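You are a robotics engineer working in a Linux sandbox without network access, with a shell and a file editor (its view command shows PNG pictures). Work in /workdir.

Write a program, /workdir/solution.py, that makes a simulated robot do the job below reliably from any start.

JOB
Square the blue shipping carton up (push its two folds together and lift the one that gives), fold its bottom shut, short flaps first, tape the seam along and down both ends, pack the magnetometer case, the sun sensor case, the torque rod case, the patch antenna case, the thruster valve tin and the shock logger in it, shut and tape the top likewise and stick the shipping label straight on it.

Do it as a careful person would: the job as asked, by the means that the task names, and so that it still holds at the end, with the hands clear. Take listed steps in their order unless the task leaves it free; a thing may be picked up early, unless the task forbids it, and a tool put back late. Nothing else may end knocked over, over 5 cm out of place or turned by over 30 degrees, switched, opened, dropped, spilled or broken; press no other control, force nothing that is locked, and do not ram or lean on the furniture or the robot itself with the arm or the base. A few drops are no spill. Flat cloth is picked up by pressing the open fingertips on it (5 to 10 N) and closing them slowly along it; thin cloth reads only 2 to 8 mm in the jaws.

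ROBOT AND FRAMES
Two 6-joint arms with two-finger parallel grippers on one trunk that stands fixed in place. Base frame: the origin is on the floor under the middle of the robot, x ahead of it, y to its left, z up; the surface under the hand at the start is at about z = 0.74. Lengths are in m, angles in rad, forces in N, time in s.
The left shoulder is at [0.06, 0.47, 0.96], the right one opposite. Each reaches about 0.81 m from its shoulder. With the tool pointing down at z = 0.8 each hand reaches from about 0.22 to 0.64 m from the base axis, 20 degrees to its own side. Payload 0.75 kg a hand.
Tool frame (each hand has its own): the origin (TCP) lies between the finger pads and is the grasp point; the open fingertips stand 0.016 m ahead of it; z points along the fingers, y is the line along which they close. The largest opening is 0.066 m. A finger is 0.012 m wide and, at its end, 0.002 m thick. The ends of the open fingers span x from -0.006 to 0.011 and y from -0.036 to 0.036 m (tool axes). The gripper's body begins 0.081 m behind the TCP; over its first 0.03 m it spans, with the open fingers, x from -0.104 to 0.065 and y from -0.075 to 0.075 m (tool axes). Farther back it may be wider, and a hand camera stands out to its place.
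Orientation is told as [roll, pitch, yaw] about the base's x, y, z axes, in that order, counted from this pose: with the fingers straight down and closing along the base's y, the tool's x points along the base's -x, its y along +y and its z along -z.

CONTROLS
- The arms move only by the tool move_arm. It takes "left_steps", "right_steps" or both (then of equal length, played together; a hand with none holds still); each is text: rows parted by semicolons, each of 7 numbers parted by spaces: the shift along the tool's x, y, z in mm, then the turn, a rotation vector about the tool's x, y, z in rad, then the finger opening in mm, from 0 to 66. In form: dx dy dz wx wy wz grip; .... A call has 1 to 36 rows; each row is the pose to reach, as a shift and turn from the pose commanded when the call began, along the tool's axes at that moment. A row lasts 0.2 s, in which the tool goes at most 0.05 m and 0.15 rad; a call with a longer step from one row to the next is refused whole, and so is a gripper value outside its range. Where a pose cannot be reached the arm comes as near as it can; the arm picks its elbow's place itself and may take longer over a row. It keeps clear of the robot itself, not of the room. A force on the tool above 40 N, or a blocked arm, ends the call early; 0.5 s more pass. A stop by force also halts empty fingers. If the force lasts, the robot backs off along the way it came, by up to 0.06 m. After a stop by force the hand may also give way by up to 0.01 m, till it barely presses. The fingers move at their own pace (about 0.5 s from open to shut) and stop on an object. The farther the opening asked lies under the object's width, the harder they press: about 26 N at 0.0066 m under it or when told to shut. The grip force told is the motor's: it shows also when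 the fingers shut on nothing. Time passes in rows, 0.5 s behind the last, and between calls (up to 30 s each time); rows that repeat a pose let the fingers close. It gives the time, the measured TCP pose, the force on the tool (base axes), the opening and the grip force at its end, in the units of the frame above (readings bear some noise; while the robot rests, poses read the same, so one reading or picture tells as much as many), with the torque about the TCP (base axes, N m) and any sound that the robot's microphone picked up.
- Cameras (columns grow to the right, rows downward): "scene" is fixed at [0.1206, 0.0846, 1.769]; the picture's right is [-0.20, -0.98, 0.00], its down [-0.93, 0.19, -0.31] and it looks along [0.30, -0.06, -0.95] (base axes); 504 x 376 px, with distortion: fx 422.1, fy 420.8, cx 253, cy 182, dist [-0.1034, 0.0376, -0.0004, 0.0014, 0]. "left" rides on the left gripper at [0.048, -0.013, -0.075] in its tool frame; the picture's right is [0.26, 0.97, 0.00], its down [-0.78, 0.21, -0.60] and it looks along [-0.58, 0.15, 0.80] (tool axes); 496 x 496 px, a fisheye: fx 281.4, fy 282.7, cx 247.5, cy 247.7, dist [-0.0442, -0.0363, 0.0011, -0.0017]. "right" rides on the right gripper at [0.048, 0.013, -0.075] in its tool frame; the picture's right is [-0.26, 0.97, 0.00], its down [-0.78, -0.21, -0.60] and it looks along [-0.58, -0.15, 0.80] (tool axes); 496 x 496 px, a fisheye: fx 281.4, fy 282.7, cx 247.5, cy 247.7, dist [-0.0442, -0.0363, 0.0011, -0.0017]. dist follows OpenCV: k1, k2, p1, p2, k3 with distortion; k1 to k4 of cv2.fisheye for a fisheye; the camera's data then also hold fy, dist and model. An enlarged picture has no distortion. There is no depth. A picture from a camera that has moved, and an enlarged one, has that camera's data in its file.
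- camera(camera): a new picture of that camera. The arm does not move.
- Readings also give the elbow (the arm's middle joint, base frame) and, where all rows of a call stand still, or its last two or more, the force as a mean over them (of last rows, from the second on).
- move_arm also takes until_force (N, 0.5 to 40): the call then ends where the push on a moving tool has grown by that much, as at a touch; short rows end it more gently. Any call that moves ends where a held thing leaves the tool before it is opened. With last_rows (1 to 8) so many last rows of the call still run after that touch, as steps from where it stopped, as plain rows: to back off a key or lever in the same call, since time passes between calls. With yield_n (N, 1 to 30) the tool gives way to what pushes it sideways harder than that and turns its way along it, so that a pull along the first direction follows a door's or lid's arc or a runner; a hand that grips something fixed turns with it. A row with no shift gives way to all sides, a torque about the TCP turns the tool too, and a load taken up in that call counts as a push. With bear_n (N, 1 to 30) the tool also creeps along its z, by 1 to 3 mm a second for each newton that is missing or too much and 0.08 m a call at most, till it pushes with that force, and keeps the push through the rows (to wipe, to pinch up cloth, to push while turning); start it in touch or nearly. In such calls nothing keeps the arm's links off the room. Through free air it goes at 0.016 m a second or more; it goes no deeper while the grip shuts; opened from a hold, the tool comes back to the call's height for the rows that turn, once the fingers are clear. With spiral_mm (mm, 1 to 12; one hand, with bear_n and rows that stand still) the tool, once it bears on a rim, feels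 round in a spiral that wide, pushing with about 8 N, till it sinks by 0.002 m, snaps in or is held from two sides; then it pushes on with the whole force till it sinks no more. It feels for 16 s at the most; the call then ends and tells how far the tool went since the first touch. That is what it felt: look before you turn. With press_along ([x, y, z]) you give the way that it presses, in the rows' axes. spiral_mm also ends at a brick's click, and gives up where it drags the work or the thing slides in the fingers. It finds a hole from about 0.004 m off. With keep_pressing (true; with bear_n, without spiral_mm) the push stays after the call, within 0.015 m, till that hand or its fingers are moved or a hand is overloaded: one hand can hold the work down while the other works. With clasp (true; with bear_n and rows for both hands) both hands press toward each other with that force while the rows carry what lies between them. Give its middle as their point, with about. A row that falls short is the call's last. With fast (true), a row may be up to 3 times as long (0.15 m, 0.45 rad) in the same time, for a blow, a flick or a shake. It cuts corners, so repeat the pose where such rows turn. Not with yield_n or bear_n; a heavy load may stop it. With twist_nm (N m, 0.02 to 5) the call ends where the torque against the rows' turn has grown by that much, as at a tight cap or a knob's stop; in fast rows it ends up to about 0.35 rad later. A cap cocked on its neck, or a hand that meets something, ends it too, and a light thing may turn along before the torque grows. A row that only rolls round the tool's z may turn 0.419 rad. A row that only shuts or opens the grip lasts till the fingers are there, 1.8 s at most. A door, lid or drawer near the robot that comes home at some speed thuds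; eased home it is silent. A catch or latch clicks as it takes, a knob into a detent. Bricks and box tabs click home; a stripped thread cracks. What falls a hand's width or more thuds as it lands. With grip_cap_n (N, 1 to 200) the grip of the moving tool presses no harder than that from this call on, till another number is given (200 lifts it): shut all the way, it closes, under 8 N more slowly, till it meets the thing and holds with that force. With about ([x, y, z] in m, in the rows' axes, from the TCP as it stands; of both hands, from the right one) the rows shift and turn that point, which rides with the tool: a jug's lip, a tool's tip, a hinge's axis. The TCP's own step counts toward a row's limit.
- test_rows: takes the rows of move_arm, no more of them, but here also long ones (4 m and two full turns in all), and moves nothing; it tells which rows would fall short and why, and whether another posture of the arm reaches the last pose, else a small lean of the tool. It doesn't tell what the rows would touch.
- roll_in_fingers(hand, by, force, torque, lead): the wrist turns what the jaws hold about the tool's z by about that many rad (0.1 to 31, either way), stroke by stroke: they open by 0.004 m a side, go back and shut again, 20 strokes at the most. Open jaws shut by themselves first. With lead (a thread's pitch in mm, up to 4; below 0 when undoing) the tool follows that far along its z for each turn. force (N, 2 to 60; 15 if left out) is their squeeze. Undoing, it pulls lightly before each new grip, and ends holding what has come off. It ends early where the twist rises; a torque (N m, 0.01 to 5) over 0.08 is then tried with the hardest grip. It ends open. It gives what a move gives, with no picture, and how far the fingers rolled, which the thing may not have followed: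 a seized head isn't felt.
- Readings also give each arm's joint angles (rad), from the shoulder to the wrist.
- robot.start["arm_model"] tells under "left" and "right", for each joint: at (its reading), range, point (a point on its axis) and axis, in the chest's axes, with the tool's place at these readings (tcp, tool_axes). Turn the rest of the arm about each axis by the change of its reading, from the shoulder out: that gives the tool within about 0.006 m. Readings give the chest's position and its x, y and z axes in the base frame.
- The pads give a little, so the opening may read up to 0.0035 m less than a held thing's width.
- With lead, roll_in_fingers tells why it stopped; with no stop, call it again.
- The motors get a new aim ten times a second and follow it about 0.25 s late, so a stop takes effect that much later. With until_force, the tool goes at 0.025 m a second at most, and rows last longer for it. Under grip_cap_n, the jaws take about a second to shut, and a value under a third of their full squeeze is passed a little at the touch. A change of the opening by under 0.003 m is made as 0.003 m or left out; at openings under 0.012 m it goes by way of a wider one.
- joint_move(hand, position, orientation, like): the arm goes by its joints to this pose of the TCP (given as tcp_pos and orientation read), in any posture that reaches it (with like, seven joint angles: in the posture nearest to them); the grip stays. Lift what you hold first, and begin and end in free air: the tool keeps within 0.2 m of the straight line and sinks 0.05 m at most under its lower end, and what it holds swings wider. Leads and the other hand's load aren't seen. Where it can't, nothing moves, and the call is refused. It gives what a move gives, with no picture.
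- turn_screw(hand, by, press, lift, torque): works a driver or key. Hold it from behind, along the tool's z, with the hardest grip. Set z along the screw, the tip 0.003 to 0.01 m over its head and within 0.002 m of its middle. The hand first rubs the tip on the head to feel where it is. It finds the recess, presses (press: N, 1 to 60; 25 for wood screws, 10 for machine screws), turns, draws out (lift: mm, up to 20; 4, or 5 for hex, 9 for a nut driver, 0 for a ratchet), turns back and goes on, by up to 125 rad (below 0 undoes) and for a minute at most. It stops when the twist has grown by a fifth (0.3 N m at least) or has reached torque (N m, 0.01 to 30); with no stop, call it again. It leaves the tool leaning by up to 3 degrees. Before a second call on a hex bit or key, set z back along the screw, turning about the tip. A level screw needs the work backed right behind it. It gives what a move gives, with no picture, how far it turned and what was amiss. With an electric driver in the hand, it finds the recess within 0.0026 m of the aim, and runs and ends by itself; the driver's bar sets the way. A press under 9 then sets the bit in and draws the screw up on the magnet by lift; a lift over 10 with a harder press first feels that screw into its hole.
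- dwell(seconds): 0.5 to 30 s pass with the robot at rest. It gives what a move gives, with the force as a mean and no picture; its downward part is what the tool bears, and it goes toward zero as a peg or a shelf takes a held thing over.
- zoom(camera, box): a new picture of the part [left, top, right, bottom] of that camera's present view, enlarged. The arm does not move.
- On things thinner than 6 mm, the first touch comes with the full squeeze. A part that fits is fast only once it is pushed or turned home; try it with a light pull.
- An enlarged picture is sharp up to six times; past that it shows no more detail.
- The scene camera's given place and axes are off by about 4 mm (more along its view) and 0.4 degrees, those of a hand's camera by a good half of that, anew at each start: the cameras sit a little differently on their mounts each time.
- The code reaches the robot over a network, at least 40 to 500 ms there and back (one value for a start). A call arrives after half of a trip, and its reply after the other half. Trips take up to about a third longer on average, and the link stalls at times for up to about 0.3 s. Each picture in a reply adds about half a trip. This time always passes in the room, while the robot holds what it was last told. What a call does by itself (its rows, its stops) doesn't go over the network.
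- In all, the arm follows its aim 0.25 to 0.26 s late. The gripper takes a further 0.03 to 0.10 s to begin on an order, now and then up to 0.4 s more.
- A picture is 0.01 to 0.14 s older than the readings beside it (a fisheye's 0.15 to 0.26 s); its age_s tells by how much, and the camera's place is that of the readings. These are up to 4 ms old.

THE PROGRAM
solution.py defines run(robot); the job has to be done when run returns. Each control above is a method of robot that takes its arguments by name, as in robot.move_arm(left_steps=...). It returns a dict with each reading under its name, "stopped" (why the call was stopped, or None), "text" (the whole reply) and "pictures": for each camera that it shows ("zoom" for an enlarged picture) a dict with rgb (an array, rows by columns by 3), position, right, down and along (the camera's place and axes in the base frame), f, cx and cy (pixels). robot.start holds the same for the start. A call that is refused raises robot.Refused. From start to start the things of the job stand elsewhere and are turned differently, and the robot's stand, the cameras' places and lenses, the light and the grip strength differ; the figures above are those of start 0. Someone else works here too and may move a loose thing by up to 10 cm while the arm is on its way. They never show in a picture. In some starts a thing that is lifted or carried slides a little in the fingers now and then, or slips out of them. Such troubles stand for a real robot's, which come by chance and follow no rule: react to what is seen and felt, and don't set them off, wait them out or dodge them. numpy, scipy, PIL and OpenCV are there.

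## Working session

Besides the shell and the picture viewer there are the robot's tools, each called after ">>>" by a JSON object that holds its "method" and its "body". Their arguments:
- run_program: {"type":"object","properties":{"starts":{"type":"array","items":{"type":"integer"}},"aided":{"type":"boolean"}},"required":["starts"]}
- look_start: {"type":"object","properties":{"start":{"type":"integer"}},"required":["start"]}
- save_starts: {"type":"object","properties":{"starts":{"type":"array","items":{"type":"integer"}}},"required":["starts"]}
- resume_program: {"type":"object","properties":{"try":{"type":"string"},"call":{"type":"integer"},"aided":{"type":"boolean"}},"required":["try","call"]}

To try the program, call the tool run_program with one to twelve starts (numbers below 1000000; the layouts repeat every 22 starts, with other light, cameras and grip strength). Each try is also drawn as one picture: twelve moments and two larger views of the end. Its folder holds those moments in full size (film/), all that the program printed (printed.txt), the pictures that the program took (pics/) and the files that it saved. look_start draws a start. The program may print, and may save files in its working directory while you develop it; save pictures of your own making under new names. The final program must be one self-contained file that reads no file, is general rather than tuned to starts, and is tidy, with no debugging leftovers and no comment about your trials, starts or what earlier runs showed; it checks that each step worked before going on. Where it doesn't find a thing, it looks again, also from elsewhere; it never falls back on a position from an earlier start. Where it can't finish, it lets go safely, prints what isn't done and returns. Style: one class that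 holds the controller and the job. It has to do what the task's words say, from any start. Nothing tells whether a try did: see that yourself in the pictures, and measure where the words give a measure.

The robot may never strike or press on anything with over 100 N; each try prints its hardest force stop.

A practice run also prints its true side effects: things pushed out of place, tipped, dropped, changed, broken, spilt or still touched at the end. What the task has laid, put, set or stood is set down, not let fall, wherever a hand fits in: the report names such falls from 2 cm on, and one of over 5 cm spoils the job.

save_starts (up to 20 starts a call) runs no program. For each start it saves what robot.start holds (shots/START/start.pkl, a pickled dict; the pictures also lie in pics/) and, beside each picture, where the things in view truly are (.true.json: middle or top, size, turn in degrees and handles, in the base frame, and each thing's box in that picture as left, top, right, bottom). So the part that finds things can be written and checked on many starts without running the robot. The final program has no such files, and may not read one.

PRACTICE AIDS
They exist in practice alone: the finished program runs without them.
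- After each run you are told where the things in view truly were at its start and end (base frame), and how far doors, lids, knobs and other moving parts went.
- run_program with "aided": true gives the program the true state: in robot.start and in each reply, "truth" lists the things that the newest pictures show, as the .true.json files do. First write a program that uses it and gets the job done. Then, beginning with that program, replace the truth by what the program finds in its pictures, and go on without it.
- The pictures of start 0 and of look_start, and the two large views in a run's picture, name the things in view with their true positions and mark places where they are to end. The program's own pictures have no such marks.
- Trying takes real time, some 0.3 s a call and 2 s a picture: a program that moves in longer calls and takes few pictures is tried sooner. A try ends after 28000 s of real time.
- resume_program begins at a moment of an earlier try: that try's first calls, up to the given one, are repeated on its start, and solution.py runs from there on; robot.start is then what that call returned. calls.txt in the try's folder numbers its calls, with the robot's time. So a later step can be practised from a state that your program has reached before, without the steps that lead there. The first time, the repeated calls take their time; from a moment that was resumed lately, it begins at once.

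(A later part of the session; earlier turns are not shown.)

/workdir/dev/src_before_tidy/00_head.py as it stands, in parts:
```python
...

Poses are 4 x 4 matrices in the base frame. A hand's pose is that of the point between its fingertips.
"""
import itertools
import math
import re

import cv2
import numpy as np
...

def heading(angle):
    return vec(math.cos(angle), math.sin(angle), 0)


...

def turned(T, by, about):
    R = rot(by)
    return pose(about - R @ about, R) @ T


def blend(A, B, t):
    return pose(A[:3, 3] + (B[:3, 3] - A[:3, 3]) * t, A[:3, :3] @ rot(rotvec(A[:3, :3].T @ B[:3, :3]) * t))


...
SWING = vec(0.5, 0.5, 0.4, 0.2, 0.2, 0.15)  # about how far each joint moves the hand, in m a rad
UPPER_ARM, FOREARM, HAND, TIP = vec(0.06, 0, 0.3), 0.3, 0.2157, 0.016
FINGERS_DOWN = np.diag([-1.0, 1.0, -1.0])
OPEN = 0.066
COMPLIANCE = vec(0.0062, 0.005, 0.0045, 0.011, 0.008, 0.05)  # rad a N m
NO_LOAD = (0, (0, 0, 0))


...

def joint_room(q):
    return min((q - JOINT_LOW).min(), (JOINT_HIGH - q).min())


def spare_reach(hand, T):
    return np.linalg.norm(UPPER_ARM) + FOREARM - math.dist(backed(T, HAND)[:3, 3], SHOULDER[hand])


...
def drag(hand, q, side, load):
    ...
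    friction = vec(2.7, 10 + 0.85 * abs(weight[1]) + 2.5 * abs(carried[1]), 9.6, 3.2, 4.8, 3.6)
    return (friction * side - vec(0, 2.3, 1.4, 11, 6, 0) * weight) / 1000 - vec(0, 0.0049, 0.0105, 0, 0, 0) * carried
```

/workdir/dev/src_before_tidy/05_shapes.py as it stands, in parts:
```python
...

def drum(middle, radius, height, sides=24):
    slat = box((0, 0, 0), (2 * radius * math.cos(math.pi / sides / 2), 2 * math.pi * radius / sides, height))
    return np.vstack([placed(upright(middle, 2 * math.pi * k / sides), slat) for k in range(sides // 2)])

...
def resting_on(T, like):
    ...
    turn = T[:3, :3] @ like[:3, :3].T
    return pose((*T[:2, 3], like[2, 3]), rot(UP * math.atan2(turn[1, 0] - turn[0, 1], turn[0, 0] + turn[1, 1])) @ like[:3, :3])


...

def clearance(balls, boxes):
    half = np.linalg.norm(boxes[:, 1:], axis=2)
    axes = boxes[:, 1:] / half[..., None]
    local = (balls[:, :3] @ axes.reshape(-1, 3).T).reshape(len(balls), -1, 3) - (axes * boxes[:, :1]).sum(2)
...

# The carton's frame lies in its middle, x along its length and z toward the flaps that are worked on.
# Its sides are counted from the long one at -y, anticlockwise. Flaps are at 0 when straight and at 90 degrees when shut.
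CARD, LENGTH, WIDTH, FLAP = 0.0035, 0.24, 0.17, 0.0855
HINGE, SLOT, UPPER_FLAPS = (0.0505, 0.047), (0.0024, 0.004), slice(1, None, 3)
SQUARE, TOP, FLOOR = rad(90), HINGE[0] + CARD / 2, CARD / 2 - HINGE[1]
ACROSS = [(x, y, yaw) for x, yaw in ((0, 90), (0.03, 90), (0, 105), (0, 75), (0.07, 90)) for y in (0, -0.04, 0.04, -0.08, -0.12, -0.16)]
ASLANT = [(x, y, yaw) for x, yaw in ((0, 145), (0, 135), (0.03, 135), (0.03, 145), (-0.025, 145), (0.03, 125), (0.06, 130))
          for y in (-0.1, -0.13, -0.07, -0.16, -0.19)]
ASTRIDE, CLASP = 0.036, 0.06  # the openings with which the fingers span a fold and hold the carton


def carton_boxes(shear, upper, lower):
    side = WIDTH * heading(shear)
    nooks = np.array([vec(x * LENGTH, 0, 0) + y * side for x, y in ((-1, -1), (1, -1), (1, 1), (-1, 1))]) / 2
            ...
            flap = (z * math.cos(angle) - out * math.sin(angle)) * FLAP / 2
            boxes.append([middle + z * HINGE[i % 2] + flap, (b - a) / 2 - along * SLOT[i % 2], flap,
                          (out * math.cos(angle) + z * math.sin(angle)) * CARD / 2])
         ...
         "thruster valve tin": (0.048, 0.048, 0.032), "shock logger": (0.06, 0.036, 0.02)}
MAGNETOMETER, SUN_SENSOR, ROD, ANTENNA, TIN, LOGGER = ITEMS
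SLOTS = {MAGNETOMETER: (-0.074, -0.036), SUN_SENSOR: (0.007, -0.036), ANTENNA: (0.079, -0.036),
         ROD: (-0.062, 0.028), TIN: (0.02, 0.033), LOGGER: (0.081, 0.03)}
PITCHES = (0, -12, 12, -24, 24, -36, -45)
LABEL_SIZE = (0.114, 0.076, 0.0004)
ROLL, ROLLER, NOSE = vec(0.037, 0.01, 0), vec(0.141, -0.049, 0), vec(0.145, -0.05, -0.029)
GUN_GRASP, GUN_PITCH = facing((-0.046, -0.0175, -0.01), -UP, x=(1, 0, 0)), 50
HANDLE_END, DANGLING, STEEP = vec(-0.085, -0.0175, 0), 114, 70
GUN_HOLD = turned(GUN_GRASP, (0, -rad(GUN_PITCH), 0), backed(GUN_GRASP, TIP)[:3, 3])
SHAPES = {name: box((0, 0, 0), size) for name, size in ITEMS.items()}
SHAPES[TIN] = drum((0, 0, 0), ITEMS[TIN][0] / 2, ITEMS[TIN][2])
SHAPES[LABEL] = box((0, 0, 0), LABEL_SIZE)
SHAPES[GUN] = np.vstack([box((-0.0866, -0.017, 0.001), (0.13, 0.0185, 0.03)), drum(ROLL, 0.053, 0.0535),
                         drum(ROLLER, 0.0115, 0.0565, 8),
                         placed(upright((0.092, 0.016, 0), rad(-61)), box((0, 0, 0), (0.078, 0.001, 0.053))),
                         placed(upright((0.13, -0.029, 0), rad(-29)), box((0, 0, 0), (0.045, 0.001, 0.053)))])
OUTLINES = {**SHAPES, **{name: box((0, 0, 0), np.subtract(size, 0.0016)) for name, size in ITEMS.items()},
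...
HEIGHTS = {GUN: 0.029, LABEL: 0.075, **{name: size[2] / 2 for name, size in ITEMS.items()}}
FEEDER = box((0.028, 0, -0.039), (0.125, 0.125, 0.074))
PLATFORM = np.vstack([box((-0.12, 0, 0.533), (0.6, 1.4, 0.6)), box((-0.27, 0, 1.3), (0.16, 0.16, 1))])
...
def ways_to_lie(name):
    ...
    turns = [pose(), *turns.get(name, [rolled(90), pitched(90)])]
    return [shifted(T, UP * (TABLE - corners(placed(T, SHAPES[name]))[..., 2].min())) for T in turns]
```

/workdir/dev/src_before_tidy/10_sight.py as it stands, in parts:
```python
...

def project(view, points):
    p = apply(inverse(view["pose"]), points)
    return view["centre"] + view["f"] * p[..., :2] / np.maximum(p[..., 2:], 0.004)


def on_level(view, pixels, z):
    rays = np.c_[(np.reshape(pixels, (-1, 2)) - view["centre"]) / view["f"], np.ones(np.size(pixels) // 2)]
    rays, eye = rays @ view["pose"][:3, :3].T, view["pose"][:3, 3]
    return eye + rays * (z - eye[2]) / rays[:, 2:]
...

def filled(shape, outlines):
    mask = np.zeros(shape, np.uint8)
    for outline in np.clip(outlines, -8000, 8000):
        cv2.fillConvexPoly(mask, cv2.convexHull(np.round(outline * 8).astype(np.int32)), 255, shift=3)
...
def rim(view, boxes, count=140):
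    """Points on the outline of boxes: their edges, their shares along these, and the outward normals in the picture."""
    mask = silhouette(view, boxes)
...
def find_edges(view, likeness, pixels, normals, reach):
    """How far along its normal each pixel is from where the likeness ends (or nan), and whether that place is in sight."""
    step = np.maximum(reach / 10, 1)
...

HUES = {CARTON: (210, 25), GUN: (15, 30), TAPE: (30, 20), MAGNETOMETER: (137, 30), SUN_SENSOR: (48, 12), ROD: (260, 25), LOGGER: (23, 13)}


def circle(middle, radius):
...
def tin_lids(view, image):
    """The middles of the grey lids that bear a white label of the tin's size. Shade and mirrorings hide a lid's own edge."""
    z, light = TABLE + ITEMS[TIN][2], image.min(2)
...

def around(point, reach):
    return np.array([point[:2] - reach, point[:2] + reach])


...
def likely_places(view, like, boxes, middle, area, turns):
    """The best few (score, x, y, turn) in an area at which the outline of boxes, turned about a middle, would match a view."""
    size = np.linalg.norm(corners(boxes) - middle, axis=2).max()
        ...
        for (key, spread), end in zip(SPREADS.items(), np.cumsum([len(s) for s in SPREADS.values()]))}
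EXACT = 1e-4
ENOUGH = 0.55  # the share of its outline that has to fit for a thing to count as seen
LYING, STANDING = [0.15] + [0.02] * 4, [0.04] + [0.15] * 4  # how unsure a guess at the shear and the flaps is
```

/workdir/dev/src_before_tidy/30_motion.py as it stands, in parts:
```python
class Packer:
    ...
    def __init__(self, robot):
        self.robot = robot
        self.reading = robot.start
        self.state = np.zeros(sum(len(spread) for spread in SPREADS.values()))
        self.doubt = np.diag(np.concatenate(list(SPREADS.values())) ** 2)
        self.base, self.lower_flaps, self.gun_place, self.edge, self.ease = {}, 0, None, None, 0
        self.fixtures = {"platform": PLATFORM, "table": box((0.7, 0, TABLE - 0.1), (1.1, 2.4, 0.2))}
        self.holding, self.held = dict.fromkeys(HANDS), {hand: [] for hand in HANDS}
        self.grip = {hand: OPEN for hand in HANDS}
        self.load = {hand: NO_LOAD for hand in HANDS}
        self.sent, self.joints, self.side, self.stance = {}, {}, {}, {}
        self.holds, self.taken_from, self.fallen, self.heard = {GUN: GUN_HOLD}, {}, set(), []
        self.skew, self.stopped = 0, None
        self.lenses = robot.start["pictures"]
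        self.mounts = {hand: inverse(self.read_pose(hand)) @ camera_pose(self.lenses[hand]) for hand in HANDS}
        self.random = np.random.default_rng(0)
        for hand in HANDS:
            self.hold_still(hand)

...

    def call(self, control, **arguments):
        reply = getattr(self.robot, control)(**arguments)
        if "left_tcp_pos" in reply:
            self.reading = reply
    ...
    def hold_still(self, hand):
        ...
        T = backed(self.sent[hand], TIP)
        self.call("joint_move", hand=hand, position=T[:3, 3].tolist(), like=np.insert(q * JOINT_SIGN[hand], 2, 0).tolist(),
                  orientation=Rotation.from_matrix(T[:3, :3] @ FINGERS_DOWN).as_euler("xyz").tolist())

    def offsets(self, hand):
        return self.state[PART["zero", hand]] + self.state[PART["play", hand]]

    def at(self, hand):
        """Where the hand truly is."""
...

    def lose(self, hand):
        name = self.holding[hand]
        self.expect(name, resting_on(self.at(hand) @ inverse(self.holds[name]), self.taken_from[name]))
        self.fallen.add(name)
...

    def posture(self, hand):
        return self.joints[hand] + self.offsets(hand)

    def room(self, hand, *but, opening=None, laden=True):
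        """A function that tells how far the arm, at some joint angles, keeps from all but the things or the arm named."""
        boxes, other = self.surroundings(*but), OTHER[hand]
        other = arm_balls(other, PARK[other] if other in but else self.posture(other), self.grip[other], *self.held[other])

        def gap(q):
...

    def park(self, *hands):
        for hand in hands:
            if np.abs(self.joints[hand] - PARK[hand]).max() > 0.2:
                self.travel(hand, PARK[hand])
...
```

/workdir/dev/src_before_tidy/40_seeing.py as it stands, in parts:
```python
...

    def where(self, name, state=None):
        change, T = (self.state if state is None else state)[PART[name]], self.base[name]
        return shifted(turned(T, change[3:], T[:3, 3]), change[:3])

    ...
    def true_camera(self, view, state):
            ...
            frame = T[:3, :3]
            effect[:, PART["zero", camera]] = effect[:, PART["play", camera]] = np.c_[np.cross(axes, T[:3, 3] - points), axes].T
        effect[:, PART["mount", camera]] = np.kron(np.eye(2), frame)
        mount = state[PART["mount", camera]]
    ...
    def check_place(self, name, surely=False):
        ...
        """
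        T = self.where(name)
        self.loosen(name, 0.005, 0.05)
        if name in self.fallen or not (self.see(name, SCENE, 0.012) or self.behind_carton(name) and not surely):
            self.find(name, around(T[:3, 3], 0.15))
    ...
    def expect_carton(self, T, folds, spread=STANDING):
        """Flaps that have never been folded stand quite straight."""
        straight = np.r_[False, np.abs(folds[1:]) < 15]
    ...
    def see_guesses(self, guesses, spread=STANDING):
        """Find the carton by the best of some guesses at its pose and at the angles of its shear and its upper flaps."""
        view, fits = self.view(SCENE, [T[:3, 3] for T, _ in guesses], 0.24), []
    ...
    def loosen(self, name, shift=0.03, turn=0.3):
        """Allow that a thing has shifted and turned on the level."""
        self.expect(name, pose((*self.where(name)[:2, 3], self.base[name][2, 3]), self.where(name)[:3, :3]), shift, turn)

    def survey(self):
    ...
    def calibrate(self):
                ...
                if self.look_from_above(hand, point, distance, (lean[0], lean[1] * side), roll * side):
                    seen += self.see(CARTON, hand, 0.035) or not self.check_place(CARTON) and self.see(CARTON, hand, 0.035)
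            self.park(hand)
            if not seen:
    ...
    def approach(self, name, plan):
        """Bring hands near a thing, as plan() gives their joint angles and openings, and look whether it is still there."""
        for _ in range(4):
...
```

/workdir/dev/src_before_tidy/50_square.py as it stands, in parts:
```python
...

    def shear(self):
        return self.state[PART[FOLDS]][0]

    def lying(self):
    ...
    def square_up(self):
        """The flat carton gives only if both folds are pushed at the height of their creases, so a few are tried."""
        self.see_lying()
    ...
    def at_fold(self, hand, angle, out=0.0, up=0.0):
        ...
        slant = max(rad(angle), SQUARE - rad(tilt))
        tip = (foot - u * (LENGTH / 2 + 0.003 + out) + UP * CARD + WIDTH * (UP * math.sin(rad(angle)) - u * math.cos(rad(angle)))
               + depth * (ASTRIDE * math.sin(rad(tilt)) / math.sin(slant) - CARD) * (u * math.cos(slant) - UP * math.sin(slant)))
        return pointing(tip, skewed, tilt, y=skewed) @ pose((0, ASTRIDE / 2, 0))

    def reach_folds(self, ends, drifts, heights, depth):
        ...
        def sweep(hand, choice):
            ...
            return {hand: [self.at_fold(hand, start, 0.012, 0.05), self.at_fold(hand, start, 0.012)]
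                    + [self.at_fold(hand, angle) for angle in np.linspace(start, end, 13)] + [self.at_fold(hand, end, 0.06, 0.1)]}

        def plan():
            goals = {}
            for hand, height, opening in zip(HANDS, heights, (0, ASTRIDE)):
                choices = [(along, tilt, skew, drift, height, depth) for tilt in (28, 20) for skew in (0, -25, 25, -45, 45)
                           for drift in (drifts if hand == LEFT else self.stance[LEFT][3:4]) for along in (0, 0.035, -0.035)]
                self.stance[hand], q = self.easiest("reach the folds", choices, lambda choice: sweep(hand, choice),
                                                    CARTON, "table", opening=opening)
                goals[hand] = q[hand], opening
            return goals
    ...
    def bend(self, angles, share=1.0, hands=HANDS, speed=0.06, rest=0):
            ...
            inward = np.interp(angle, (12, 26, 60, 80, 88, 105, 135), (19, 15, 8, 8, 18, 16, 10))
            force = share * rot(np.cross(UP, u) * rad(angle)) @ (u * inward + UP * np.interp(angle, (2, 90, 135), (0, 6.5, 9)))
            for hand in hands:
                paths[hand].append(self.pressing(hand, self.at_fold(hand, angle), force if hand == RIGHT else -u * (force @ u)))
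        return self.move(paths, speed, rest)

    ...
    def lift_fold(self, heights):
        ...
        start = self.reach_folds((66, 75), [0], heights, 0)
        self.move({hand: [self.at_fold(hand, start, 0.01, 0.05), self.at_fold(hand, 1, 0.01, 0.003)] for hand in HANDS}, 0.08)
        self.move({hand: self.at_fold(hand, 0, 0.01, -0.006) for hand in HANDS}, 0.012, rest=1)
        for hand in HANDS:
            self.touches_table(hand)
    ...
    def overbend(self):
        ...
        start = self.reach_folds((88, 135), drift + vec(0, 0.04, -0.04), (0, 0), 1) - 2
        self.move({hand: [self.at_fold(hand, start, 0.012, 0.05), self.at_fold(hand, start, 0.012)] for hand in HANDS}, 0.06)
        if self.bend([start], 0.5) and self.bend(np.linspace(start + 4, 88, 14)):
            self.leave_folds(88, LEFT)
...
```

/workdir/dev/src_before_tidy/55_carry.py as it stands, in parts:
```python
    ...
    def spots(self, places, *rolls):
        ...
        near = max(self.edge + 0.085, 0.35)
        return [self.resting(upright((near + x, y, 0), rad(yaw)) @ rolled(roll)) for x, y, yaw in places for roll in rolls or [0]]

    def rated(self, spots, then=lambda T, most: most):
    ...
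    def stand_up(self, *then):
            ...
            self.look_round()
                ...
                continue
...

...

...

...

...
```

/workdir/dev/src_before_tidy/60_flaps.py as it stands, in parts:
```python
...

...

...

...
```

```bash
cd /workdir/src; ./mk.sh y.py; cp ../solution.py /tmp/sol_old.py; time SOL=/tmp/sol_old.py N=6 ./dryall.sh 0 5 9 14; mkdir -p /tmp/dry_old; cp /tmp/dry/out{0,5,9,14}.txt /tmp/dry_old/
cat > /tmp/tidy1.py <<'E'
from sub import sub
sub('00_head.py',
('''Poses are 4 x 4 matrices in the base frame. A hand's pose is that of the point between its fingertips.
''','''Poses are 4 x 4 matrices in the base frame. A hand's pose is that of the point between its fingertips.

The things are found by laying the outlines of simple box models on the pictures. The same estimate holds the errors
of the joints' readings and of the cameras' mounts, so each look from a hand also corrects that arm. A motion is
rehearsed on a model of the arm, among the known things, before it is made. The arms are soft: they press by aiming
beyond what they touch, and feel by how far they trail their aim.
'''),
('''def heading(angle):
''','''def heading(angle):
    """The level direction at an angle from the x axis."""
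'''),
('''def turned(T, by, about):
''','''def turned(T, by, about):
    """A pose turned by a rotation vector about a point."""
'''),
('''def blend(A, B, t):
''','''def blend(A, B, t):
    """The pose at a share of the way from one pose to another."""
'''),
('''UPPER_ARM, FOREARM, HAND, TIP = vec(0.06, 0, 0.3), 0.3, 0.2157, 0.016
''','''UPPER_ARM, FOREARM = vec(0.06, 0, 0.3), 0.3
HAND, TIP = 0.2157, 0.016  # from the wrist and from the TCP to the fingertips
'''),
('''COMPLIANCE = vec(0.0062, 0.005, 0.0045, 0.011, 0.008, 0.05)  # rad a N m
NO_LOAD = (0, (0, 0, 0))
''','''COMPLIANCE = vec(0.0062, 0.005, 0.0045, 0.011, 0.008, 0.05)  # how far each joint gives, in rad a N m
NO_LOAD = (0, (0, 0, 0))  # a mass, and its place in the hand
'''),
('''def joint_room(q):
''','''def joint_room(q):
    """How far the joints are from their nearest stop."""
'''),
('''def spare_reach(hand, T):
''','''def spare_reach(hand, T):
    """How much farther than to a pose the arm could stretch."""
'''),
('''0.0105, 0, 0, 0) * carried

''','''0.0105, 0, 0, 0) * carried
'''))

sub('05_shapes.py',
('''def drum(middle, radius, height, sides=24):
''','''def drum(middle, radius, height, sides=24):
    """An upright cylinder, as boxes that cross in its axis."""
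'''),
('''    return pose((*T[:2, 3], like[2, 3]), rot(UP * math.atan2(turn[1, 0] - turn[0, 1], turn[0, 0] + turn[1, 1])) @ like[:3, :3])
''','''    yaw = math.atan2(turn[1, 0] - turn[0, 1], turn[0, 0] + turn[1, 1])
    return pose((*T[:2, 3], like[2, 3]), rot(UP * yaw) @ like[:3, :3])
'''),
('''def clearance(balls, boxes):
''','''def clearance(balls, boxes):
    """The least gap between some balls and some boxes."""
'''),
('''# The carton's frame lies in its middle, x along its length and z toward the flaps that are worked on.
# Its sides are counted from the long one at -y, anticlockwise. Flaps are at 0 when straight and at 90 degrees when shut.
CARD, LENGTH, WIDTH, FLAP = 0.0035, 0.24, 0.17, 0.0855
HINGE, SLOT, UPPER_FLAPS = (0.0505, 0.047), (0.0024, 0.004), slice(1, None, 3)
SQUARE, TOP, FLOOR = rad(90), HINGE[0] + CARD / 2, CARD / 2 - HINGE[1]
ACROSS = [(x, y, yaw) for x, yaw in ((0, 90), (0.03, 90), (0, 105), (0, 75), (0.07, 90)) for y in (0, -0.04, 0.04, -0.08, -0.12, -0.16)]
ASLANT = [(x, y, yaw) for x, yaw in ((0, 145), (0, 135), (0.03, 135), (0.03, 145), (-0.025, 145), (0.03, 125), (0.06, 130))
          for y in (-0.1, -0.13, -0.07, -0.16, -0.19)]
ASTRIDE, CLASP = 0.036, 0.06  # the openings with which the fingers span a fold and hold the carton


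def carton_boxes(shear, upper, lower):
''','''# The carton's frame lies in its middle, x along its length and z toward the flaps that are worked on. Its sides are
# counted from the long one at -y, anticlockwise. Flaps are at 0 when straight and at 90 degrees when shut.
CARD, LENGTH, WIDTH, FLAP = 0.0035, 0.24, 0.17, 0.0855
HINGE, NOTCH = (0.0505, 0.047), (0.0024, 0.004)  # of long and short flaps: their creases' height, the cut at each end
SQUARE, TOP, FLOOR = rad(90), HINGE[0] + CARD / 2, CARD / 2 - HINGE[1]
UPPER_FLAPS = slice(1, None, 3)
ASTRIDE, CLASP = 0.036, 0.06  # the openings with which the fingers span a fold and hold the carton

# Places (x, y, yaw) to choose from for the carton: across between the hands, and aslant for the tape gun's stroke.
ACROSS = [(x, y, yaw) for x, yaw in ((0, 90), (0.03, 90), (0, 105), (0, 75), (0.07, 90))
          for y in (0, -0.04, 0.04, -0.08, -0.12, -0.16)]
ASLANT = [(x, y, yaw)
          for x, yaw in ((0, 145), (0, 135), (0.03, 135), (0.03, 145), (-0.025, 145), (0.03, 125), (0.06, 130))
          for y in (-0.1, -0.13, -0.07, -0.16, -0.19)]


def carton_boxes(shear, upper, lower):
    """Each side's wall, upper and lower flap, for the angle between the walls and the angles of the flaps."""
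'''),
('along * SLOT[i % 2]','along * NOTCH[i % 2]'),
('''MAGNETOMETER, SUN_SENSOR, ROD, ANTENNA, TIN, LOGGER = ITEMS
SLOTS = {MAGNETOMETER: (-0.074, -0.036), SUN_SENSOR: (0.007, -0.036), ANTENNA: (0.079, -0.036),
         ROD: (-0.062, 0.028), TIN: (0.02, 0.033), LOGGER: (0.081, 0.03)}
PITCHES = (0, -12, 12, -24, 24, -36, -45)
LABEL_SIZE = (0.114, 0.076, 0.0004)
ROLL, ROLLER, NOSE = vec(0.037, 0.01, 0), vec(0.141, -0.049, 0), vec(0.145, -0.05, -0.029)
GUN_GRASP, GUN_PITCH = facing((-0.046, -0.0175, -0.01), -UP, x=(1, 0, 0)), 50
HANDLE_END, DANGLING, STEEP = vec(-0.085, -0.0175, 0), 114, 70
GUN_HOLD = turned(GUN_GRASP, (0, -rad(GUN_PITCH), 0), backed(GUN_GRASP, TIP)[:3, 3])
SHAPES''','''MAGNETOMETER, SUN_SENSOR, ROD, ANTENNA, TIN, LOGGER = ITEMS
SLOTS = {MAGNETOMETER: (-0.074, -0.036), SUN_SENSOR: (0.007, -0.036), ANTENNA: (0.079, -0.036),
         ROD: (-0.062, 0.028), TIN: (0.02, 0.033), LOGGER: (0.081, 0.03)}  # their places on the carton's floor
PITCHES = (0, -12, 12, -24, 24, -36, -45)  # the hand's leans, in degrees, with which they may be taken
LABEL_SIZE = (0.114, 0.076, 0.0004)

# The tape gun's frame has x from its handle to its roller, and z up while it lies right side up.
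ROLL, ROLLER, NOSE = vec(0.037, 0.01, 0), vec(0.141, -0.049, 0), vec(0.145, -0.05, -0.029)
HANDLE_END = vec(-0.085, -0.0175, 0)
GUN_PITCH, DANGLING = 50, 114  # the degrees by which it dips when held for taping, and when hung by its handle's end
STEEP = 70  # the steepest that it is tipped onto its nose
GUN_GRASP = facing((-0.046, -0.0175, -0.01), -UP, x=(1, 0, 0))
GUN_HOLD = turned(GUN_GRASP, (0, -rad(GUN_PITCH), 0), backed(GUN_GRASP, TIP)[:3, 3])

# Each thing's boxes, those of them whose outline is looked for, and the height of its middle over the table.
SHAPES'''),
('''FEEDER = box(''','''
# The label's feeder, in the label's frame; the robot's own stand; the corners of the part of the table to search.
FEEDER = box('''),
('''[..., 2].min())) for T in turns]

''','''[..., 2].min())) for T in turns]
'''))

sub('10_sight.py',
('''def project(view, points):
''','''def project(view, points):
    """The pixels at which a view shows some points."""
'''),
('''def on_level(view, pixels, z):
''','''def on_level(view, pixels, z):
    """The points at a height that a view shows at some pixels."""
'''),
('''def filled(shape, outlines):
''','''def filled(shape, outlines):
    """A mask in which the convex hull of each set of pixels is filled."""
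'''),
('''    """Points on the outline of boxes: their edges, their shares along these, and the outward normals in the picture."""''',
 '''    """Points on the outline of boxes: their edges, their shares along these, and their normals in the picture."""'''),
('''    """How far along its normal each pixel is from where the likeness ends (or nan), and whether that place is in sight."""''',
 '''    """How far along its normal each pixel is from where the likeness ends (or nan), and whether it is in sight."""'''),
('''HUES = {CARTON: (210, 25), GUN: (15, 30), TAPE: (30, 20), MAGNETOMETER: (137, 30), SUN_SENSOR: (48, 12), ROD: (260, 25), LOGGER: (23, 13)}
''','''HUES = {CARTON: (210, 25), GUN: (15, 30), TAPE: (30, 20), MAGNETOMETER: (137, 30), SUN_SENSOR: (48, 12),
        ROD: (260, 25), LOGGER: (23, 13)}  # each coloured thing's hue and its spread, in degrees
'''),
('''    """The middles of the grey lids that bear a white label of the tin's size. Shade and mirrorings hide a lid's own edge."""''',
 '''    """The middles of grey lids that bear the tin's white label, which shows more plainly than a lid's own edge."""'''),
('''def around(point, reach):
''','''def around(point, reach):
    """The square area round a point, as two corners."""
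'''),
('''    """The best few (score, x, y, turn) in an area at which the outline of boxes, turned about a middle, would match a view."""''',
 '''    """The best few (score, x, y, turn) in an area at which boxes, turned about a middle, would match a view."""'''),
('''EXACT = 1e-4
''','''EXACT = 1e-4  # the spread of what is taken as known
'''))

sub('30_motion.py',
('''        self.robot = robot
        self.reading = robot.start
        self.state = np.zeros(sum(len(spread) for spread in SPREADS.values()))
        self.doubt = np.diag(np.concatenate(list(SPREADS.values())) ** 2)
        self.base, self.lower_flaps, self.gun_place, self.edge, self.ease = {}, 0, None, None, 0
        self.fixtures = {"platform": PLATFORM, "table": box((0.7, 0, TABLE - 0.1), (1.1, 2.4, 0.2))}
        self.holding, self.held = dict.fromkeys(HANDS), {hand: [] for hand in HANDS}
        self.grip = {hand: OPEN for hand in HANDS}
        self.load = {hand: NO_LOAD for hand in HANDS}
        self.sent, self.joints, self.side, self.stance = {}, {}, {}, {}
        self.holds, self.taken_from, self.fallen, self.heard = {GUN: GUN_HOLD}, {}, set(), []
        self.skew, self.stopped = 0, None
        self.lenses = robot.start["pictures"]
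        self.mounts = {hand: inverse(self.read_pose(hand)) @ camera_pose(self.lenses[hand]) for hand in HANDS}
        self.random = np.random.default_rng(0)
        for hand in HANDS:
''','''        self.robot, self.reading, self.heard, self.stopped = robot, robot.start, [], None
        self.lenses = robot.start["pictures"]
        self.mounts = {hand: inverse(self.read_pose(hand)) @ camera_pose(self.lenses[hand]) for hand in HANDS}

        # The estimate, its covariance, and for each thing that lies about the pose from which its part is counted.
        self.state = np.zeros(sum(len(spread) for spread in SPREADS.values()))
        self.doubt = np.diag(np.concatenate(list(SPREADS.values())) ** 2)
        self.base = {}
        self.fixtures = {"platform": PLATFORM, "table": box((0.7, 0, TABLE - 0.1), (1.1, 2.4, 0.2))}
        self.edge, self.gun_place, self.lower_flaps, self.fallen = None, None, 0, set()

        # For each hand: its last command, the joint angles meant by that, and the way each joint last turned.
        self.sent, self.joints, self.side = {}, {}, {}
        self.grip, self.load = dict.fromkeys(HANDS, OPEN), dict.fromkeys(HANDS, NO_LOAD)

        # For each hand what it holds, by name and as balls; for each such thing the hand's pose on it, and its place.
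        self.holding, self.held = dict.fromkeys(HANDS), {hand: [] for hand in HANDS}
        self.holds, self.taken_from = {GUN: GUN_HOLD}, {}

        # What planning has chosen: how easy its last choice is, and how the hands are held at the folds and the label.
        self.ease, self.stance, self.skew = 0, {}, 0
        self.random = np.random.default_rng(0)
        for hand in HANDS:
'''),
('''    def call(self, control, **arguments):
''','''    def call(self, control, **arguments):
        """Use a control of the robot, and keep its readings and the sounds that it tells of."""
'''),
('''        self.call("joint_move", hand=hand, position=T[:3, 3].tolist(), like=np.insert(q * JOINT_SIGN[hand], 2, 0).tolist(),
                  orientation=Rotation.from_matrix(T[:3, :3] @ FINGERS_DOWN).as_euler("xyz").tolist())

    def offsets(self, hand):
''','''        self.call("joint_move", hand=hand, position=T[:3, 3].tolist(),
                  orientation=Rotation.from_matrix(T[:3, :3] @ FINGERS_DOWN).as_euler("xyz").tolist(),
                  like=np.insert(q * JOINT_SIGN[hand], 2, 0).tolist())

    def offsets(self, hand):
        """By how much the joints' true angles differ from their readings."""
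'''),
('''    def lose(self, hand):
''','''    def lose(self, hand):
        """Note that what a hand held has slipped out, and break the step off."""
'''),
('''    def posture(self, hand):
''','''    def posture(self, hand):
        """The true joint angles that the arm was last told to take."""
'''),
('''        """A function that tells how far the arm, at some joint angles, keeps from all but the things or the arm named."""
        boxes, other = self.surroundings(*but), OTHER[hand]
        other = arm_balls(other, PARK[other] if other in but else self.posture(other), self.grip[other], *self.held[other])
''','''        """A function of the arm's joint angles: its gap to all but the things named. An arm named counts as parked."""
        boxes, other = self.surroundings(*but), OTHER[hand]
        posture = PARK[other] if other in but else self.posture(other)
        other = arm_balls(other, posture, self.grip[other], *self.held[other])
'''),
('''    def park(self, *hands):
''','''    def park(self, *hands):
        """Take arms to their sides, out of the way and out of the scene camera's view."""
'''))

sub('40_seeing.py',
('''    def where(self, name, state=None):
''','''    def where(self, name, state=None):
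        """A thing's pose, as the estimate has it."""
'''),
('''            effect[:, PART["zero", camera]] = effect[:, PART["play", camera]] = np.c_[np.cross(axes, T[:3, 3] - points), axes].T
''','''            by_joints = np.c_[np.cross(axes, T[:3, 3] - points), axes].T
            effect[:, PART["zero", camera]] = effect[:, PART["play", camera]] = by_joints
'''),
('''        """Flaps that have never been folded stand quite straight."""''',
 '''        """Guess at the carton's pose and its folds' angles. Flaps that have never been folded stand quite straight."""'''),
('''        """Find the carton by the best of some guesses at its pose and at the angles of its shear and its upper flaps."""''',
 '''        """Find the carton by the best of some guesses at its pose and at the angles of its shear and upper flaps."""'''),
('''        self.expect(name, pose((*self.where(name)[:2, 3], self.base[name][2, 3]), self.where(name)[:3, :3]), shift, turn)
''','''        T = self.where(name)
        self.expect(name, pose((*T[:2, 3], self.base[name][2, 3]), T[:3, :3]), shift, turn)
'''),
('''                    seen += self.see(CARTON, hand, 0.035) or not self.check_place(CARTON) and self.see(CARTON, hand, 0.035)
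''','''                    seen += (self.see(CARTON, hand, 0.035)
                             or not self.check_place(CARTON) and self.see(CARTON, hand, 0.035))
'''),
('''        """Bring hands near a thing, as plan() gives their joint angles and openings, and look whether it is still there."""''',
 '''        """Bring hands near a thing, as plan() gives their joint angles and openings, and see that it is still there."""'''))

sub('50_square.py',
('''    def shear(self):
''','''    def shear(self):
        """The angle between the carton's walls: 0 when it is flat."""
'''),
('''        """The flat carton gives only if both folds are pushed at the height of their creases, so a few are tried."""''',
 '''        """Open the flat carton. It gives only to a push at the height of its creases, so a few heights are tried."""'''),
('''        tip = (foot - u * (LENGTH / 2 + 0.003 + out) + UP * CARD + WIDTH * (UP * math.sin(rad(angle)) - u * math.cos(rad(angle)))
               + depth * (ASTRIDE * math.sin(rad(tilt)) / math.sin(slant) - CARD) * (u * math.cos(slant) - UP * math.sin(slant)))
''','''        wall = WIDTH * (UP * math.sin(rad(angle)) - u * math.cos(rad(angle)))
        behind = depth * (ASTRIDE * math.sin(rad(tilt)) / math.sin(slant) - CARD)
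        tip = foot - u * (LENGTH / 2 + 0.003 + out) + UP * CARD + wall
        tip += behind * (u * math.cos(slant) - UP * math.sin(slant))
'''),
('''                    + [self.at_fold(hand, angle) for angle in np.linspace(start, end, 13)] + [self.at_fold(hand, end, 0.06, 0.1)]}
''','''                    + [self.at_fold(hand, angle) for angle in np.linspace(start, end, 13)]
                    + [self.at_fold(hand, end, 0.06, 0.1)]}
'''),
('''                choices = [(along, tilt, skew, drift, height, depth) for tilt in (28, 20) for skew in (0, -25, 25, -45, 45)
                           for drift in (drifts if hand == LEFT else self.stance[LEFT][3:4]) for along in (0, 0.035, -0.035)]
''','''                choices = [(along, tilt, skew, drift, height, depth)
                           for tilt in (28, 20) for skew in (0, -25, 25, -45, 45)
                           for drift in (drifts if hand == LEFT else self.stance[LEFT][3:4])
                           for along in (0, 0.035, -0.035)]
'''),
('''            force = share * rot(np.cross(UP, u) * rad(angle)) @ (u * inward + UP * np.interp(angle, (2, 90, 135), (0, 6.5, 9)))
            for hand in hands:
                paths[hand].append(self.pressing(hand, self.at_fold(hand, angle), force if hand == RIGHT else -u * (force @ u)))
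''','''            onward = np.interp(angle, (2, 90, 135), (0, 6.5, 9))
            force = share * rot(np.cross(UP, u) * rad(angle)) @ (u * inward + UP * onward)
            for hand in hands:
                push = force if hand == RIGHT else -u * (force @ u)
                paths[hand].append(self.pressing(hand, self.at_fold(hand, angle), push))
'''),
('''        self.move({hand: [self.at_fold(hand, start, 0.01, 0.05), self.at_fold(hand, 1, 0.01, 0.003)] for hand in HANDS}, 0.08)
''','''        self.move({hand: [self.at_fold(hand, start, 0.01, 0.05), self.at_fold(hand, 1, 0.01, 0.003)]
                   for hand in HANDS}, 0.08)
'''),
('''        self.move({hand: [self.at_fold(hand, start, 0.012, 0.05), self.at_fold(hand, start, 0.012)] for hand in HANDS}, 0.06)
''','''        self.move({hand: [self.at_fold(hand, start, 0.012, up) for up in (0.05, 0)] for hand in HANDS}, 0.06)
'''))

sub('55_carry.py',
('''        return [self.resting(upright((near + x, y, 0), rad(yaw)) @ rolled(roll)) for x, y, yaw in places for roll in rolls or [0]]
''','''        return [self.resting(upright((near + x, y, 0), rad(yaw)) @ rolled(roll))
                for x, y, yaw in places for roll in rolls or [0]]
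'''),
('''            if self.ease_of_clasping(T) < 0.4:
                self.slide_shut() if T[2, 2] < -0.5 else self.slide_lying()
                continue
            spots = (self.spots(ACROSS, 90, -90), self.ease_of_clasping) if T[2, 2] < -0.5 else (self.spots(ACROSS), *then)
            self.carry(self.rated(*spots), self.clasps, CLASP, CLASP, 0.04, 10)
''','''            upside_down, hard_to_clasp = T[2, 2] < -0.5, self.ease_of_clasping(T) < 0.4
            if hard_to_clasp and upside_down:
                self.slide_shut()
            elif hard_to_clasp:
                self.slide_lying()
            else:
                spots = (self.rated(self.spots(ACROSS, 90, -90), self.ease_of_clasping) if upside_down
                         else self.rated(self.spots(ACROSS), *then))
                self.carry(spots, self.clasps, CLASP, CLASP, lift=0.04, squeeze=10)
'''),
('''            return [turned(facing(tip, way * math.sin(rad(tilt)) - up * math.cos(rad(tilt)), y=(0, 0, sign)), way * swivel, tip)
                    for swivel in (0, 0.6, -0.6) for tilt in (55, 42, 68, 30) for sign in (1, -1)]
''','''            hands = [facing(tip, way * math.sin(rad(tilt)) - up * math.cos(rad(tilt)), y=(0, 0, sign))
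                     for tilt in (55, 42, 68, 30) for sign in (1, -1)]
            return [turned(H, way * swivel, tip) for swivel in (0, 0.6, -0.6) for H in hands]
'''),
('''            return [pointing(vec(side * along, -side * (WIDTH + CARD) / 2, HINGE[0] + FLAP - 0.035), vec(-side, 0, 0), tilt,
                             y=(0, sign, 0)) for along, tilt in ((0.06, 20), (0.06, 0), *over_short_flap, (0, 0)) for sign in (1, -1)]
''','''            across, height = -side * (WIDTH + CARD) / 2, HINGE[0] + FLAP - 0.035
            return [pointing(vec(side * along, across, height), vec(-side, 0, 0), tilt, y=(0, sign, 0))
                    for along, tilt in ((0.06, 20), (0.06, 0), *over_short_flap, (0, 0)) for sign in (1, -1)]
'''),
('''        """Take the carton in both hands to the best of some rated spots. Gives that one's rating."""
''','''        """Take the carton in both hands to the best of some rated spots. Gives that one's rating.

        grasps(side, start, goal) gives a hand's choices; the fingers come at a wide opening and hold at a narrow one.
        """
'''))

sub('60_flaps.py',
('''    def flaps(self):
''','''    def flaps(self):
        """The upper flaps' angles in degrees: long, short, long, short."""
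'''),
('''        inward, across = T[:3, 0] * (-1 if hand == LEFT else 1), T[:3, 1]
''','''        inward = T[:3, 0] * (-1 if hand == LEFT else 1)
'''),
('''            self.move({hand: [shifted(self.at(hand), out * side + UP * up) for up in (0.006, 0.09)] for hand, side in SIDES}, 0.08)
''','''            self.move({hand: [shifted(self.at(hand), out * side + UP * up) for up in (0.006, 0.09)]
                       for hand, side in SIDES}, 0.08)
'''),
('''        return T @ pointing(tip, inward, np.interp(angle, (0, 90), (40, 30)), x=(1, 0, 0)) @ pitched(-lean), T[:3, :3] @ onward
''','''        H = pointing(tip, inward, np.interp(angle, (0, 90), (40, 30)), x=(1, 0, 0)) @ pitched(-lean)
        return T @ H, T[:3, :3] @ onward
'''),
('''    def long_flap_search(self, hand, T):
''','''    def long_flap_search(self, hand, T):
        """The choices, their paths and the opening with which a hand may fold its long flap."""
'''),
('''                leans[hand], q = self.easiest("fold the long flaps", *self.long_flap_search(hand, self.where(CARTON))[:2],
                                              CARTON, opening=0)
''','''                choices, path, _ = self.long_flap_search(hand, self.where(CARTON))
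                leans[hand], q = self.easiest("fold the long flaps", choices, path, CARTON, opening=0)
'''),
('''        if not self.move({hand: [pushing(hand, angle, angle / 15) for angle in range(0, 91, 6)] for hand in HANDS}, 0.06):
''','''        folding = {hand: [pushing(hand, angle, angle / 15) for angle in range(0, 91, 6)] for hand in HANDS}
        if not self.move(folding, 0.06):
'''),
('''            turning.append((self.pressing(LEFT, shifted(H, UP * OPEN / 2 * t * abs(H[2, 1])), -UP * (6 + 10 * t)), OPEN * t))
''','''            H = shifted(H, UP * OPEN / 2 * t * abs(H[2, 1]))
            turning.append((self.pressing(LEFT, H, -UP * (6 + 10 * t)), OPEN * t))
'''))

sub('65_tape.py',
('''            return [backed(self.on_nose(G, degrees), TIP) for degrees in np.linspace(first, min(self.slant(), STEEP), 7)]
''','''            last = min(self.slant(), STEEP)
            return [backed(self.on_nose(G, degrees), TIP) for degrees in np.linspace(first, last, 7)]
'''),
('''            return {RIGHT: [pointing(top + back * by + UP * up, out, tilt, x=out * sign)
                            for by, up in ((-0.012, 0.06), (-0.012, 0.012), (-0.012, 0), (-0.072, -0.012), (-0.06, 0.06))]}
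''','''            stations = (-0.012, 0.06), (-0.012, 0.012), (-0.012, 0), (-0.072, -0.012), (-0.06, 0.06)
            return {RIGHT: [pointing(top + back * by + UP * up, out, tilt, x=out * sign) for by, up in stations]}
'''),
('over, above, first, last, away = path','_, above, first, last, away = path'),
('''    def grasp_handle(self, T, hold):
''','''    def grasp_handle(self, T, hold):
        """Shut the right hand on the gun's handle at a pose; hold is how the gun is going to sit in it."""
'''),
('''    def bear_gun(self):
''','''    def bear_gun(self):
        """Make up for the gun's weight from now on."""
'''),
('''            choices = [(sign, tilt, roll) for roll in (0, 15, -15) for sign in (1, -1) for tilt in (0, 20, -15, 40, -30)]
''','''            choices = [(sign, tilt, roll) for roll in (0, 15, -15) for sign in (1, -1)
                       for tilt in (0, 20, -15, 40, -30)]
'''),
('''    def see_gun(self):
''','''    def see_gun(self):
        """Measure how the gun sits in the hand, in which it may have slid or turned."""
'''),
('''    def return_gun(self):
''','''    def return_gun(self):
        """See to it that the gun lies where it was first taken from, also after a fall."""
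'''),
('''    def put_gun_back(self):
''','''    def put_gun_back(self):
        """Set the held gun on its nose at its place, let it turn in the fingers till it lies flat, and let go."""
'''),
('''    def stroke(self, T):
''','''    def stroke(self, T):
        """The outline of the whole taping stroke, for planning."""
'''),
('''    def seam_search(self, T):
''','''    def seam_search(self, T):
        """The choices, their paths and the opening with which the left hand may hold the carton beside its seam."""
'''),
('''    def ease_of_taping(self, T, most=0.9):
''','''    def ease_of_taping(self, T, most=0.9):
        """How easy it is to fold the long flaps, take the gun and tape, with the carton at a pose."""
'''),
('''            poses = self.rolling(self.where(CARTON), *[(along, height, lean * share) for share in np.linspace(1, 0.6, 11)])
''','''            poses = self.rolling(self.where(CARTON), *[(along, height, less) for less in lean * np.linspace(1, 0.6, 11)])
'''),
('''        """Tape an end wall from one height to another. The squarer the gun stands on it, the less it pries the fingers."""''',
 '''        """Tape an end wall from one height to another. The squarer the gun stands, the less it pries the fingers."""'''),
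('''    def hold_beside_seam(self):
''','''    def hold_beside_seam(self):
        """Take the left hand off the seam, and hold the carton down with it beside that."""
'''),
('''    def roll_off_top(self, height):
''','''    def roll_off_top(self, height):
        """Roll along the rest of the seam and round its left end."""
'''))

sub('70_pack.py',
('''        edges = [e for e in self.boxes(name)[:, 1:].reshape(-1, 3) if abs(e[2]) < 0.002 and 0.009 < math.hypot(*e) < 0.029]
''','''        edges = [edge for edge in self.boxes(name)[:, 1:].reshape(-1, 3)
                 if abs(edge[2]) < 0.002 and 0.009 < math.hypot(*edge) < 0.029]
'''),
('''            yield inverse(T) @ facing(tip, -UP, y=edge * sign) @ rolled(roll) @ pitched(pitch), 2 * math.hypot(*edge), pitch
''','''            H = facing(tip, -UP, y=edge * sign) @ rolled(roll) @ pitched(pitch)
            yield inverse(T) @ H, 2 * math.hypot(*edge), pitch
'''),
('''        """The easiest (ease, hand, grasp, joint angles over it); then(hand, grasp) tells how easy it is to go on with it."""''',
 '''        """The easiest (ease, hand, grasp, joint angles over it); then(hand, grasp) tells how easy it is to go on."""'''),
('''        for hand, pitch in itertools.product(sorted(HANDS, key=lambda hand: math.dist(SHOULDER[hand], T[:3, 3])), PITCHES):
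''','''        hands = sorted(HANDS, key=lambda hand: math.dist(SHOULDER[hand], T[:3, 3]))
        for hand, pitch in itertools.product(hands, PITCHES):
'''),
('''    def ease_of_packing(self, T, most=0.9):
''','''    def ease_of_packing(self, T, most=0.9):
        """How easy it is to put in the things that are left, with the carton at a pose."""
'''),
('''            return (np.abs(apply(inverse(self.where(CARTON)), self.where(name)[:3, 3])[:2]) < vec(LENGTH, WIDTH) / 2 + margin).all()
''','''            place = apply(inverse(self.where(CARTON)), self.where(name)[:3, 3])
            return (np.abs(place[:2]) < vec(LENGTH, WIDTH) / 2 + margin).all()
'''),
('''    def pack(self, name):
''','''    def pack(self, name):
        """Set a thing down in its slot, after moving it or the carton if either is hard to reach."""
'''))

sub('75_label.py',
('''        return L @ pointing(vec(along - LABEL_SIZE[0] / 2, 0, up), vec(1, 0, 0), 90 - pitch, x=(0, 1, 0)) @ pitched(skew)

    def peeling(self, choice):
''','''        tip = vec(along - LABEL_SIZE[0] / 2, 0, up)
        return L @ pointing(tip, vec(1, 0, 0), 90 - pitch, x=(0, 1, 0)) @ pitched(skew)

    def peeling(self, choice):
        """The right hand's poses: three on the way to the label's end, one at it, and three on the way up."""
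'''),
('''    def label_spot(self):
''','''    def label_spot(self):
        """The label's place: along the middle of the near flap."""
'''),
('''        return self.at_label(self.label_spot(), LABEL_SIZE[0] - math.sqrt(0.01 - height ** 2) - back, height, pitch, self.skew)

    def lowering(self):
        return [shifted(self.laying(0.06), UP * 0.03)] + [self.laying(height) for height in (0.06, 0.05, 0.04, 0.03, 0.02, 0.012)]
''','''        along = LABEL_SIZE[0] - math.sqrt(0.01 - height ** 2) - back
        return self.at_label(self.label_spot(), along, height, pitch, self.skew)

    def lowering(self):
        """The right hand's poses while the label comes down on the carton, its far end first."""
        poses = [self.laying(height) for height in (0.06, 0.05, 0.04, 0.03, 0.02, 0.012)]
        return [shifted(poses[0], UP * 0.03), *poses]
'''),
('''            choices = [(pitch, skew) for skew in filter(can_lay, (0, 15, -15, 22, -30)) for pitch in (35, 42, 28, 50, 22)]
''','''            skews = filter(can_lay, (0, 15, -15, 22, -30))
            choices = [(pitch, skew) for skew in skews for pitch in (35, 42, 28, 50, 22)]
'''),
('''        choice, q = self.easiest("lay the label", itertools.product((30, 50, 70), (40, 50)), paths, CARTON, laden=False, most=0.5)
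''','''        choices = itertools.product((30, 50, 70), (40, 50))
        choice, q = self.easiest("lay the label", choices, paths, CARTON, laden=False, most=0.5)
'''))

sub('80_job.py',
('''        self.see_carton(self.flaps(), *[(a, 88, b, 88) for a, b in ((0, 0), (48, 48), (90, 48), (48, 90))], (0, 0, 0, 0))
''','''        half_done = [(a, 88, b, 88) for a, b in ((0, 0), (48, 48), (90, 48), (48, 90))]
        self.see_carton(self.flaps(), *half_done, (0, 0, 0, 0))
'''),
('''    def turn_over(self):
''','''    def turn_over(self):
        """Stand the carton on its taped bottom, where it is easy to pack."""
'''),
('''    def steps(self):
''','''    def steps(self):
        """The job, as (what it is in words, the step, its arguments)."""
'''),
('''    def do_job(self):
''','''    def do_job(self):
        """Do the steps in their order, up to one that fails; a tape gun that is astray doesn't hold up the rest."""
'''))
E
PYTHONPATH=. python3 /tmp/tidy1.py && awk 'length>120 {print FILENAME":"FNR": "$0}' [0-8][0-9]_*.py
```

```text
0: == 17 see that the label is straight NOTE 0.35,0.00,90  NOTE 0.35,-0.16,135  NOTE 0.35,0.00,90  NOTE 0.35,-0.10,145   dry end 0 1216.8
5: == 17 see that the label is straight NOTE 0.35,0.00,90  NOTE 0.35,-0.16,135  NOTE 0.35,0.04,90  NOTE 0.35,-0.10,145   dry end 5 1179.0
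9: == 17 see that the label is straight NOTE 0.35,-0.04,90  NOTE 0.35,-0.16,135  NOTE 0.38,0.04,90  NOTE 0.35,-0.10,145   dry end 9 1251.3
14: == 17 see that the label is straight NOTE 0.35,0.00,90  NOTE 0.35,-0.07,145  NOTE 0.35,0.00,90  NOTE 0.35,-0.07,145   dry end 14 1223.
65_tape.py:220:             poses = self.rolling(self.where(CARTON), *[(along, height, less) for less in lean * np.linspace(1, 0.6, 11)])
real	0m57.103s
user	1m52.300s
sys	0m0.805s
```

```bash
cd /workdir/src; python3 - <<'E'
from sub import sub
sub('65_tape.py',('''            poses = self.rolling(self.where(CARTON), *[(along, height, less) for less in lean * np.linspace(1, 0.6, 11)])
''','''            leans = lean * np.linspace(1, 0.6, 11)
            poses = self.rolling(self.where(CARTON), *[(along, height, less) for less in leans])
'''))
E
./mk.sh y.py; cp ../solution.py /tmp/sol_copy.py; SOL=/tmp/sol_copy.py N=6 ./dryall.sh 0 5 9 14; for s in 0 5 9 14; do diff /tmp/dry_old/out$s.txt /tmp/dry/out$s.txt | wc -l; done; cat dry.py
```

```text
0: == 17 see that the label is straight NOTE 0.35,0.00,90  NOTE 0.35,-0.16,135  NOTE 0.35,0.00,90  NOTE 0.35,-0.10,145   dry end 0 1216.8
5: == 17 see that the label is straight NOTE 0.35,0.00,90  NOTE 0.35,-0.16,135  NOTE 0.35,0.04,90  NOTE 0.35,-0.10,145   dry end 5 1179.0
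9: == 17 see that the label is straight NOTE 0.35,-0.04,90  NOTE 0.35,-0.16,135  NOTE 0.38,0.04,90  NOTE 0.35,-0.10,145   dry end 9 1251.1
14: == 17 see that the label is straight NOTE 0.35,0.00,90  NOTE 0.35,-0.07,145  NOTE 0.35,0.00,90  NOTE 0.35,-0.07,145   dry end 14 1228.
0
0
4
46
#!/usr/bin/env python3
# dry run of solution.py on an ideal robot that always sees what it expects: checks reach, clearance and row sizes
import sys, pickle, json, os, numpy as np
st=int(sys.argv[1]); os.environ['DRY']=f'start{st}'; exec(open(os.environ.get('SOL','/workdir/solution.py')).read())
S0=pickle.load(open(f'/workdir/shots/{st}/start.pkl','rb')); TR={t['name']:t for t in json.load(open(f'/workdir/shots/{st}/pics/000_scene.true.json'))['things']}
class R:
    class Refused(Exception): pass
    def __init__(s): s.start=dict(S0); s.t=0
    def rep(s):
        r={k:v for k,v in s.start.items() if k!='pictures'}; r.update(stopped=None,time=s.t,text=''); p=s.p
        for h in HANDS:
            if h not in p.joints: continue
            T=backed(forward(h,p.joints[h]),TIP); r[h+'_tcp_pos']=list(T[:3,3]); r[h+'_orientation']=list(Rotation.from_matrix(T[:3,:3]@FINGERS_DOWN).as_euler('xyz')); r[h+'_joint angles']=list(np.insert(p.joints[h]*JOINT_SIGN[h],2,0)); r[h+'_finger_gap']=p.grip[h]
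        return r
    def move_arm(s,**k): s.t+=0.2*max(len(v.split(';')) for n,v in k.items() if 'steps' in n)+0.7; return s.rep()
    def joint_move(s,**k): return s.rep()
    def dwell(s,seconds): s.t+=seconds; return s.rep()
    def zoom(s,camera,box):
        p=dict(s.start['pictures'][camera])
        if camera in HANDS: T=forward(camera,s.p.joints[camera])@s.p.mounts[camera]; p.update(position=T[:3,3],right=T[:3,0],down=T[:3,1],along=T[:3,2])
        return dict(s.rep(),pictures={'zoom':p})
_init=Dev.__init__
def init(s,robot,*a): robot.p=s; _init(s,robot,*a)
Dev.__init__=init; Dev.fit=lambda s,n,v,r,*a:(1,s.state.copy(),s.doubt.copy()); Dev.told=lambda s,t='':None
_send=Packer.send
def send(s,rows,**o):
    for h in rows:
        d=np.abs(np.diff([s.joints[h]]+[q for q,_ in rows[h]],axis=0)).max()
        if d>0.45: print('JUMP',h,d)
    return _send(s,rows,**o)
Packer.send=send
def survey(s):
    L=pickle.load(open('/workdir/dev/layouts.pkl','rb'))[st]; s.park(RIGHT,LEFT); x,y,a=L[CARTON]; u=-heading(rad(a)); s.forget(FOLDS,[.003]*5,(rad(2),0,0,0,0)); s.expect(CARTON,facing(vec(x,y,TABLE)-u*0.085,np.cross(UP,u),x=u))
    for n in (*ITEMS,GUN,LABEL): x,y,a=L[n]; s.expect(n,upright((x,y,TABLE+HEIGHTS[n]),rad(a+90*(n==LABEL))))
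    s.fixtures['feeder']=placed(s.where(LABEL),FEEDER); s.edge=L['edge']; s.fixtures['board']=placed(upright((*L['foot'][:2],TABLE),L['foot'][2])@pose(R=rot((0,rad(20),0))),box((0.05,0,0.2),(0.1,0.52,0.4)))
Dev.survey=survey; Dev.calibrate=lambda s:None
if len(sys.argv)<3: Dev.show=lambda s,t='':None
if os.path.exists('/workdir/src/dry_more.py'): exec(open('/workdir/src/dry_more.py').read())
os.makedirs('/tmp/dry',exist_ok=True); os.chdir('/tmp/dry'); r=R(); run(r); print('dry end',st,r.t)
```

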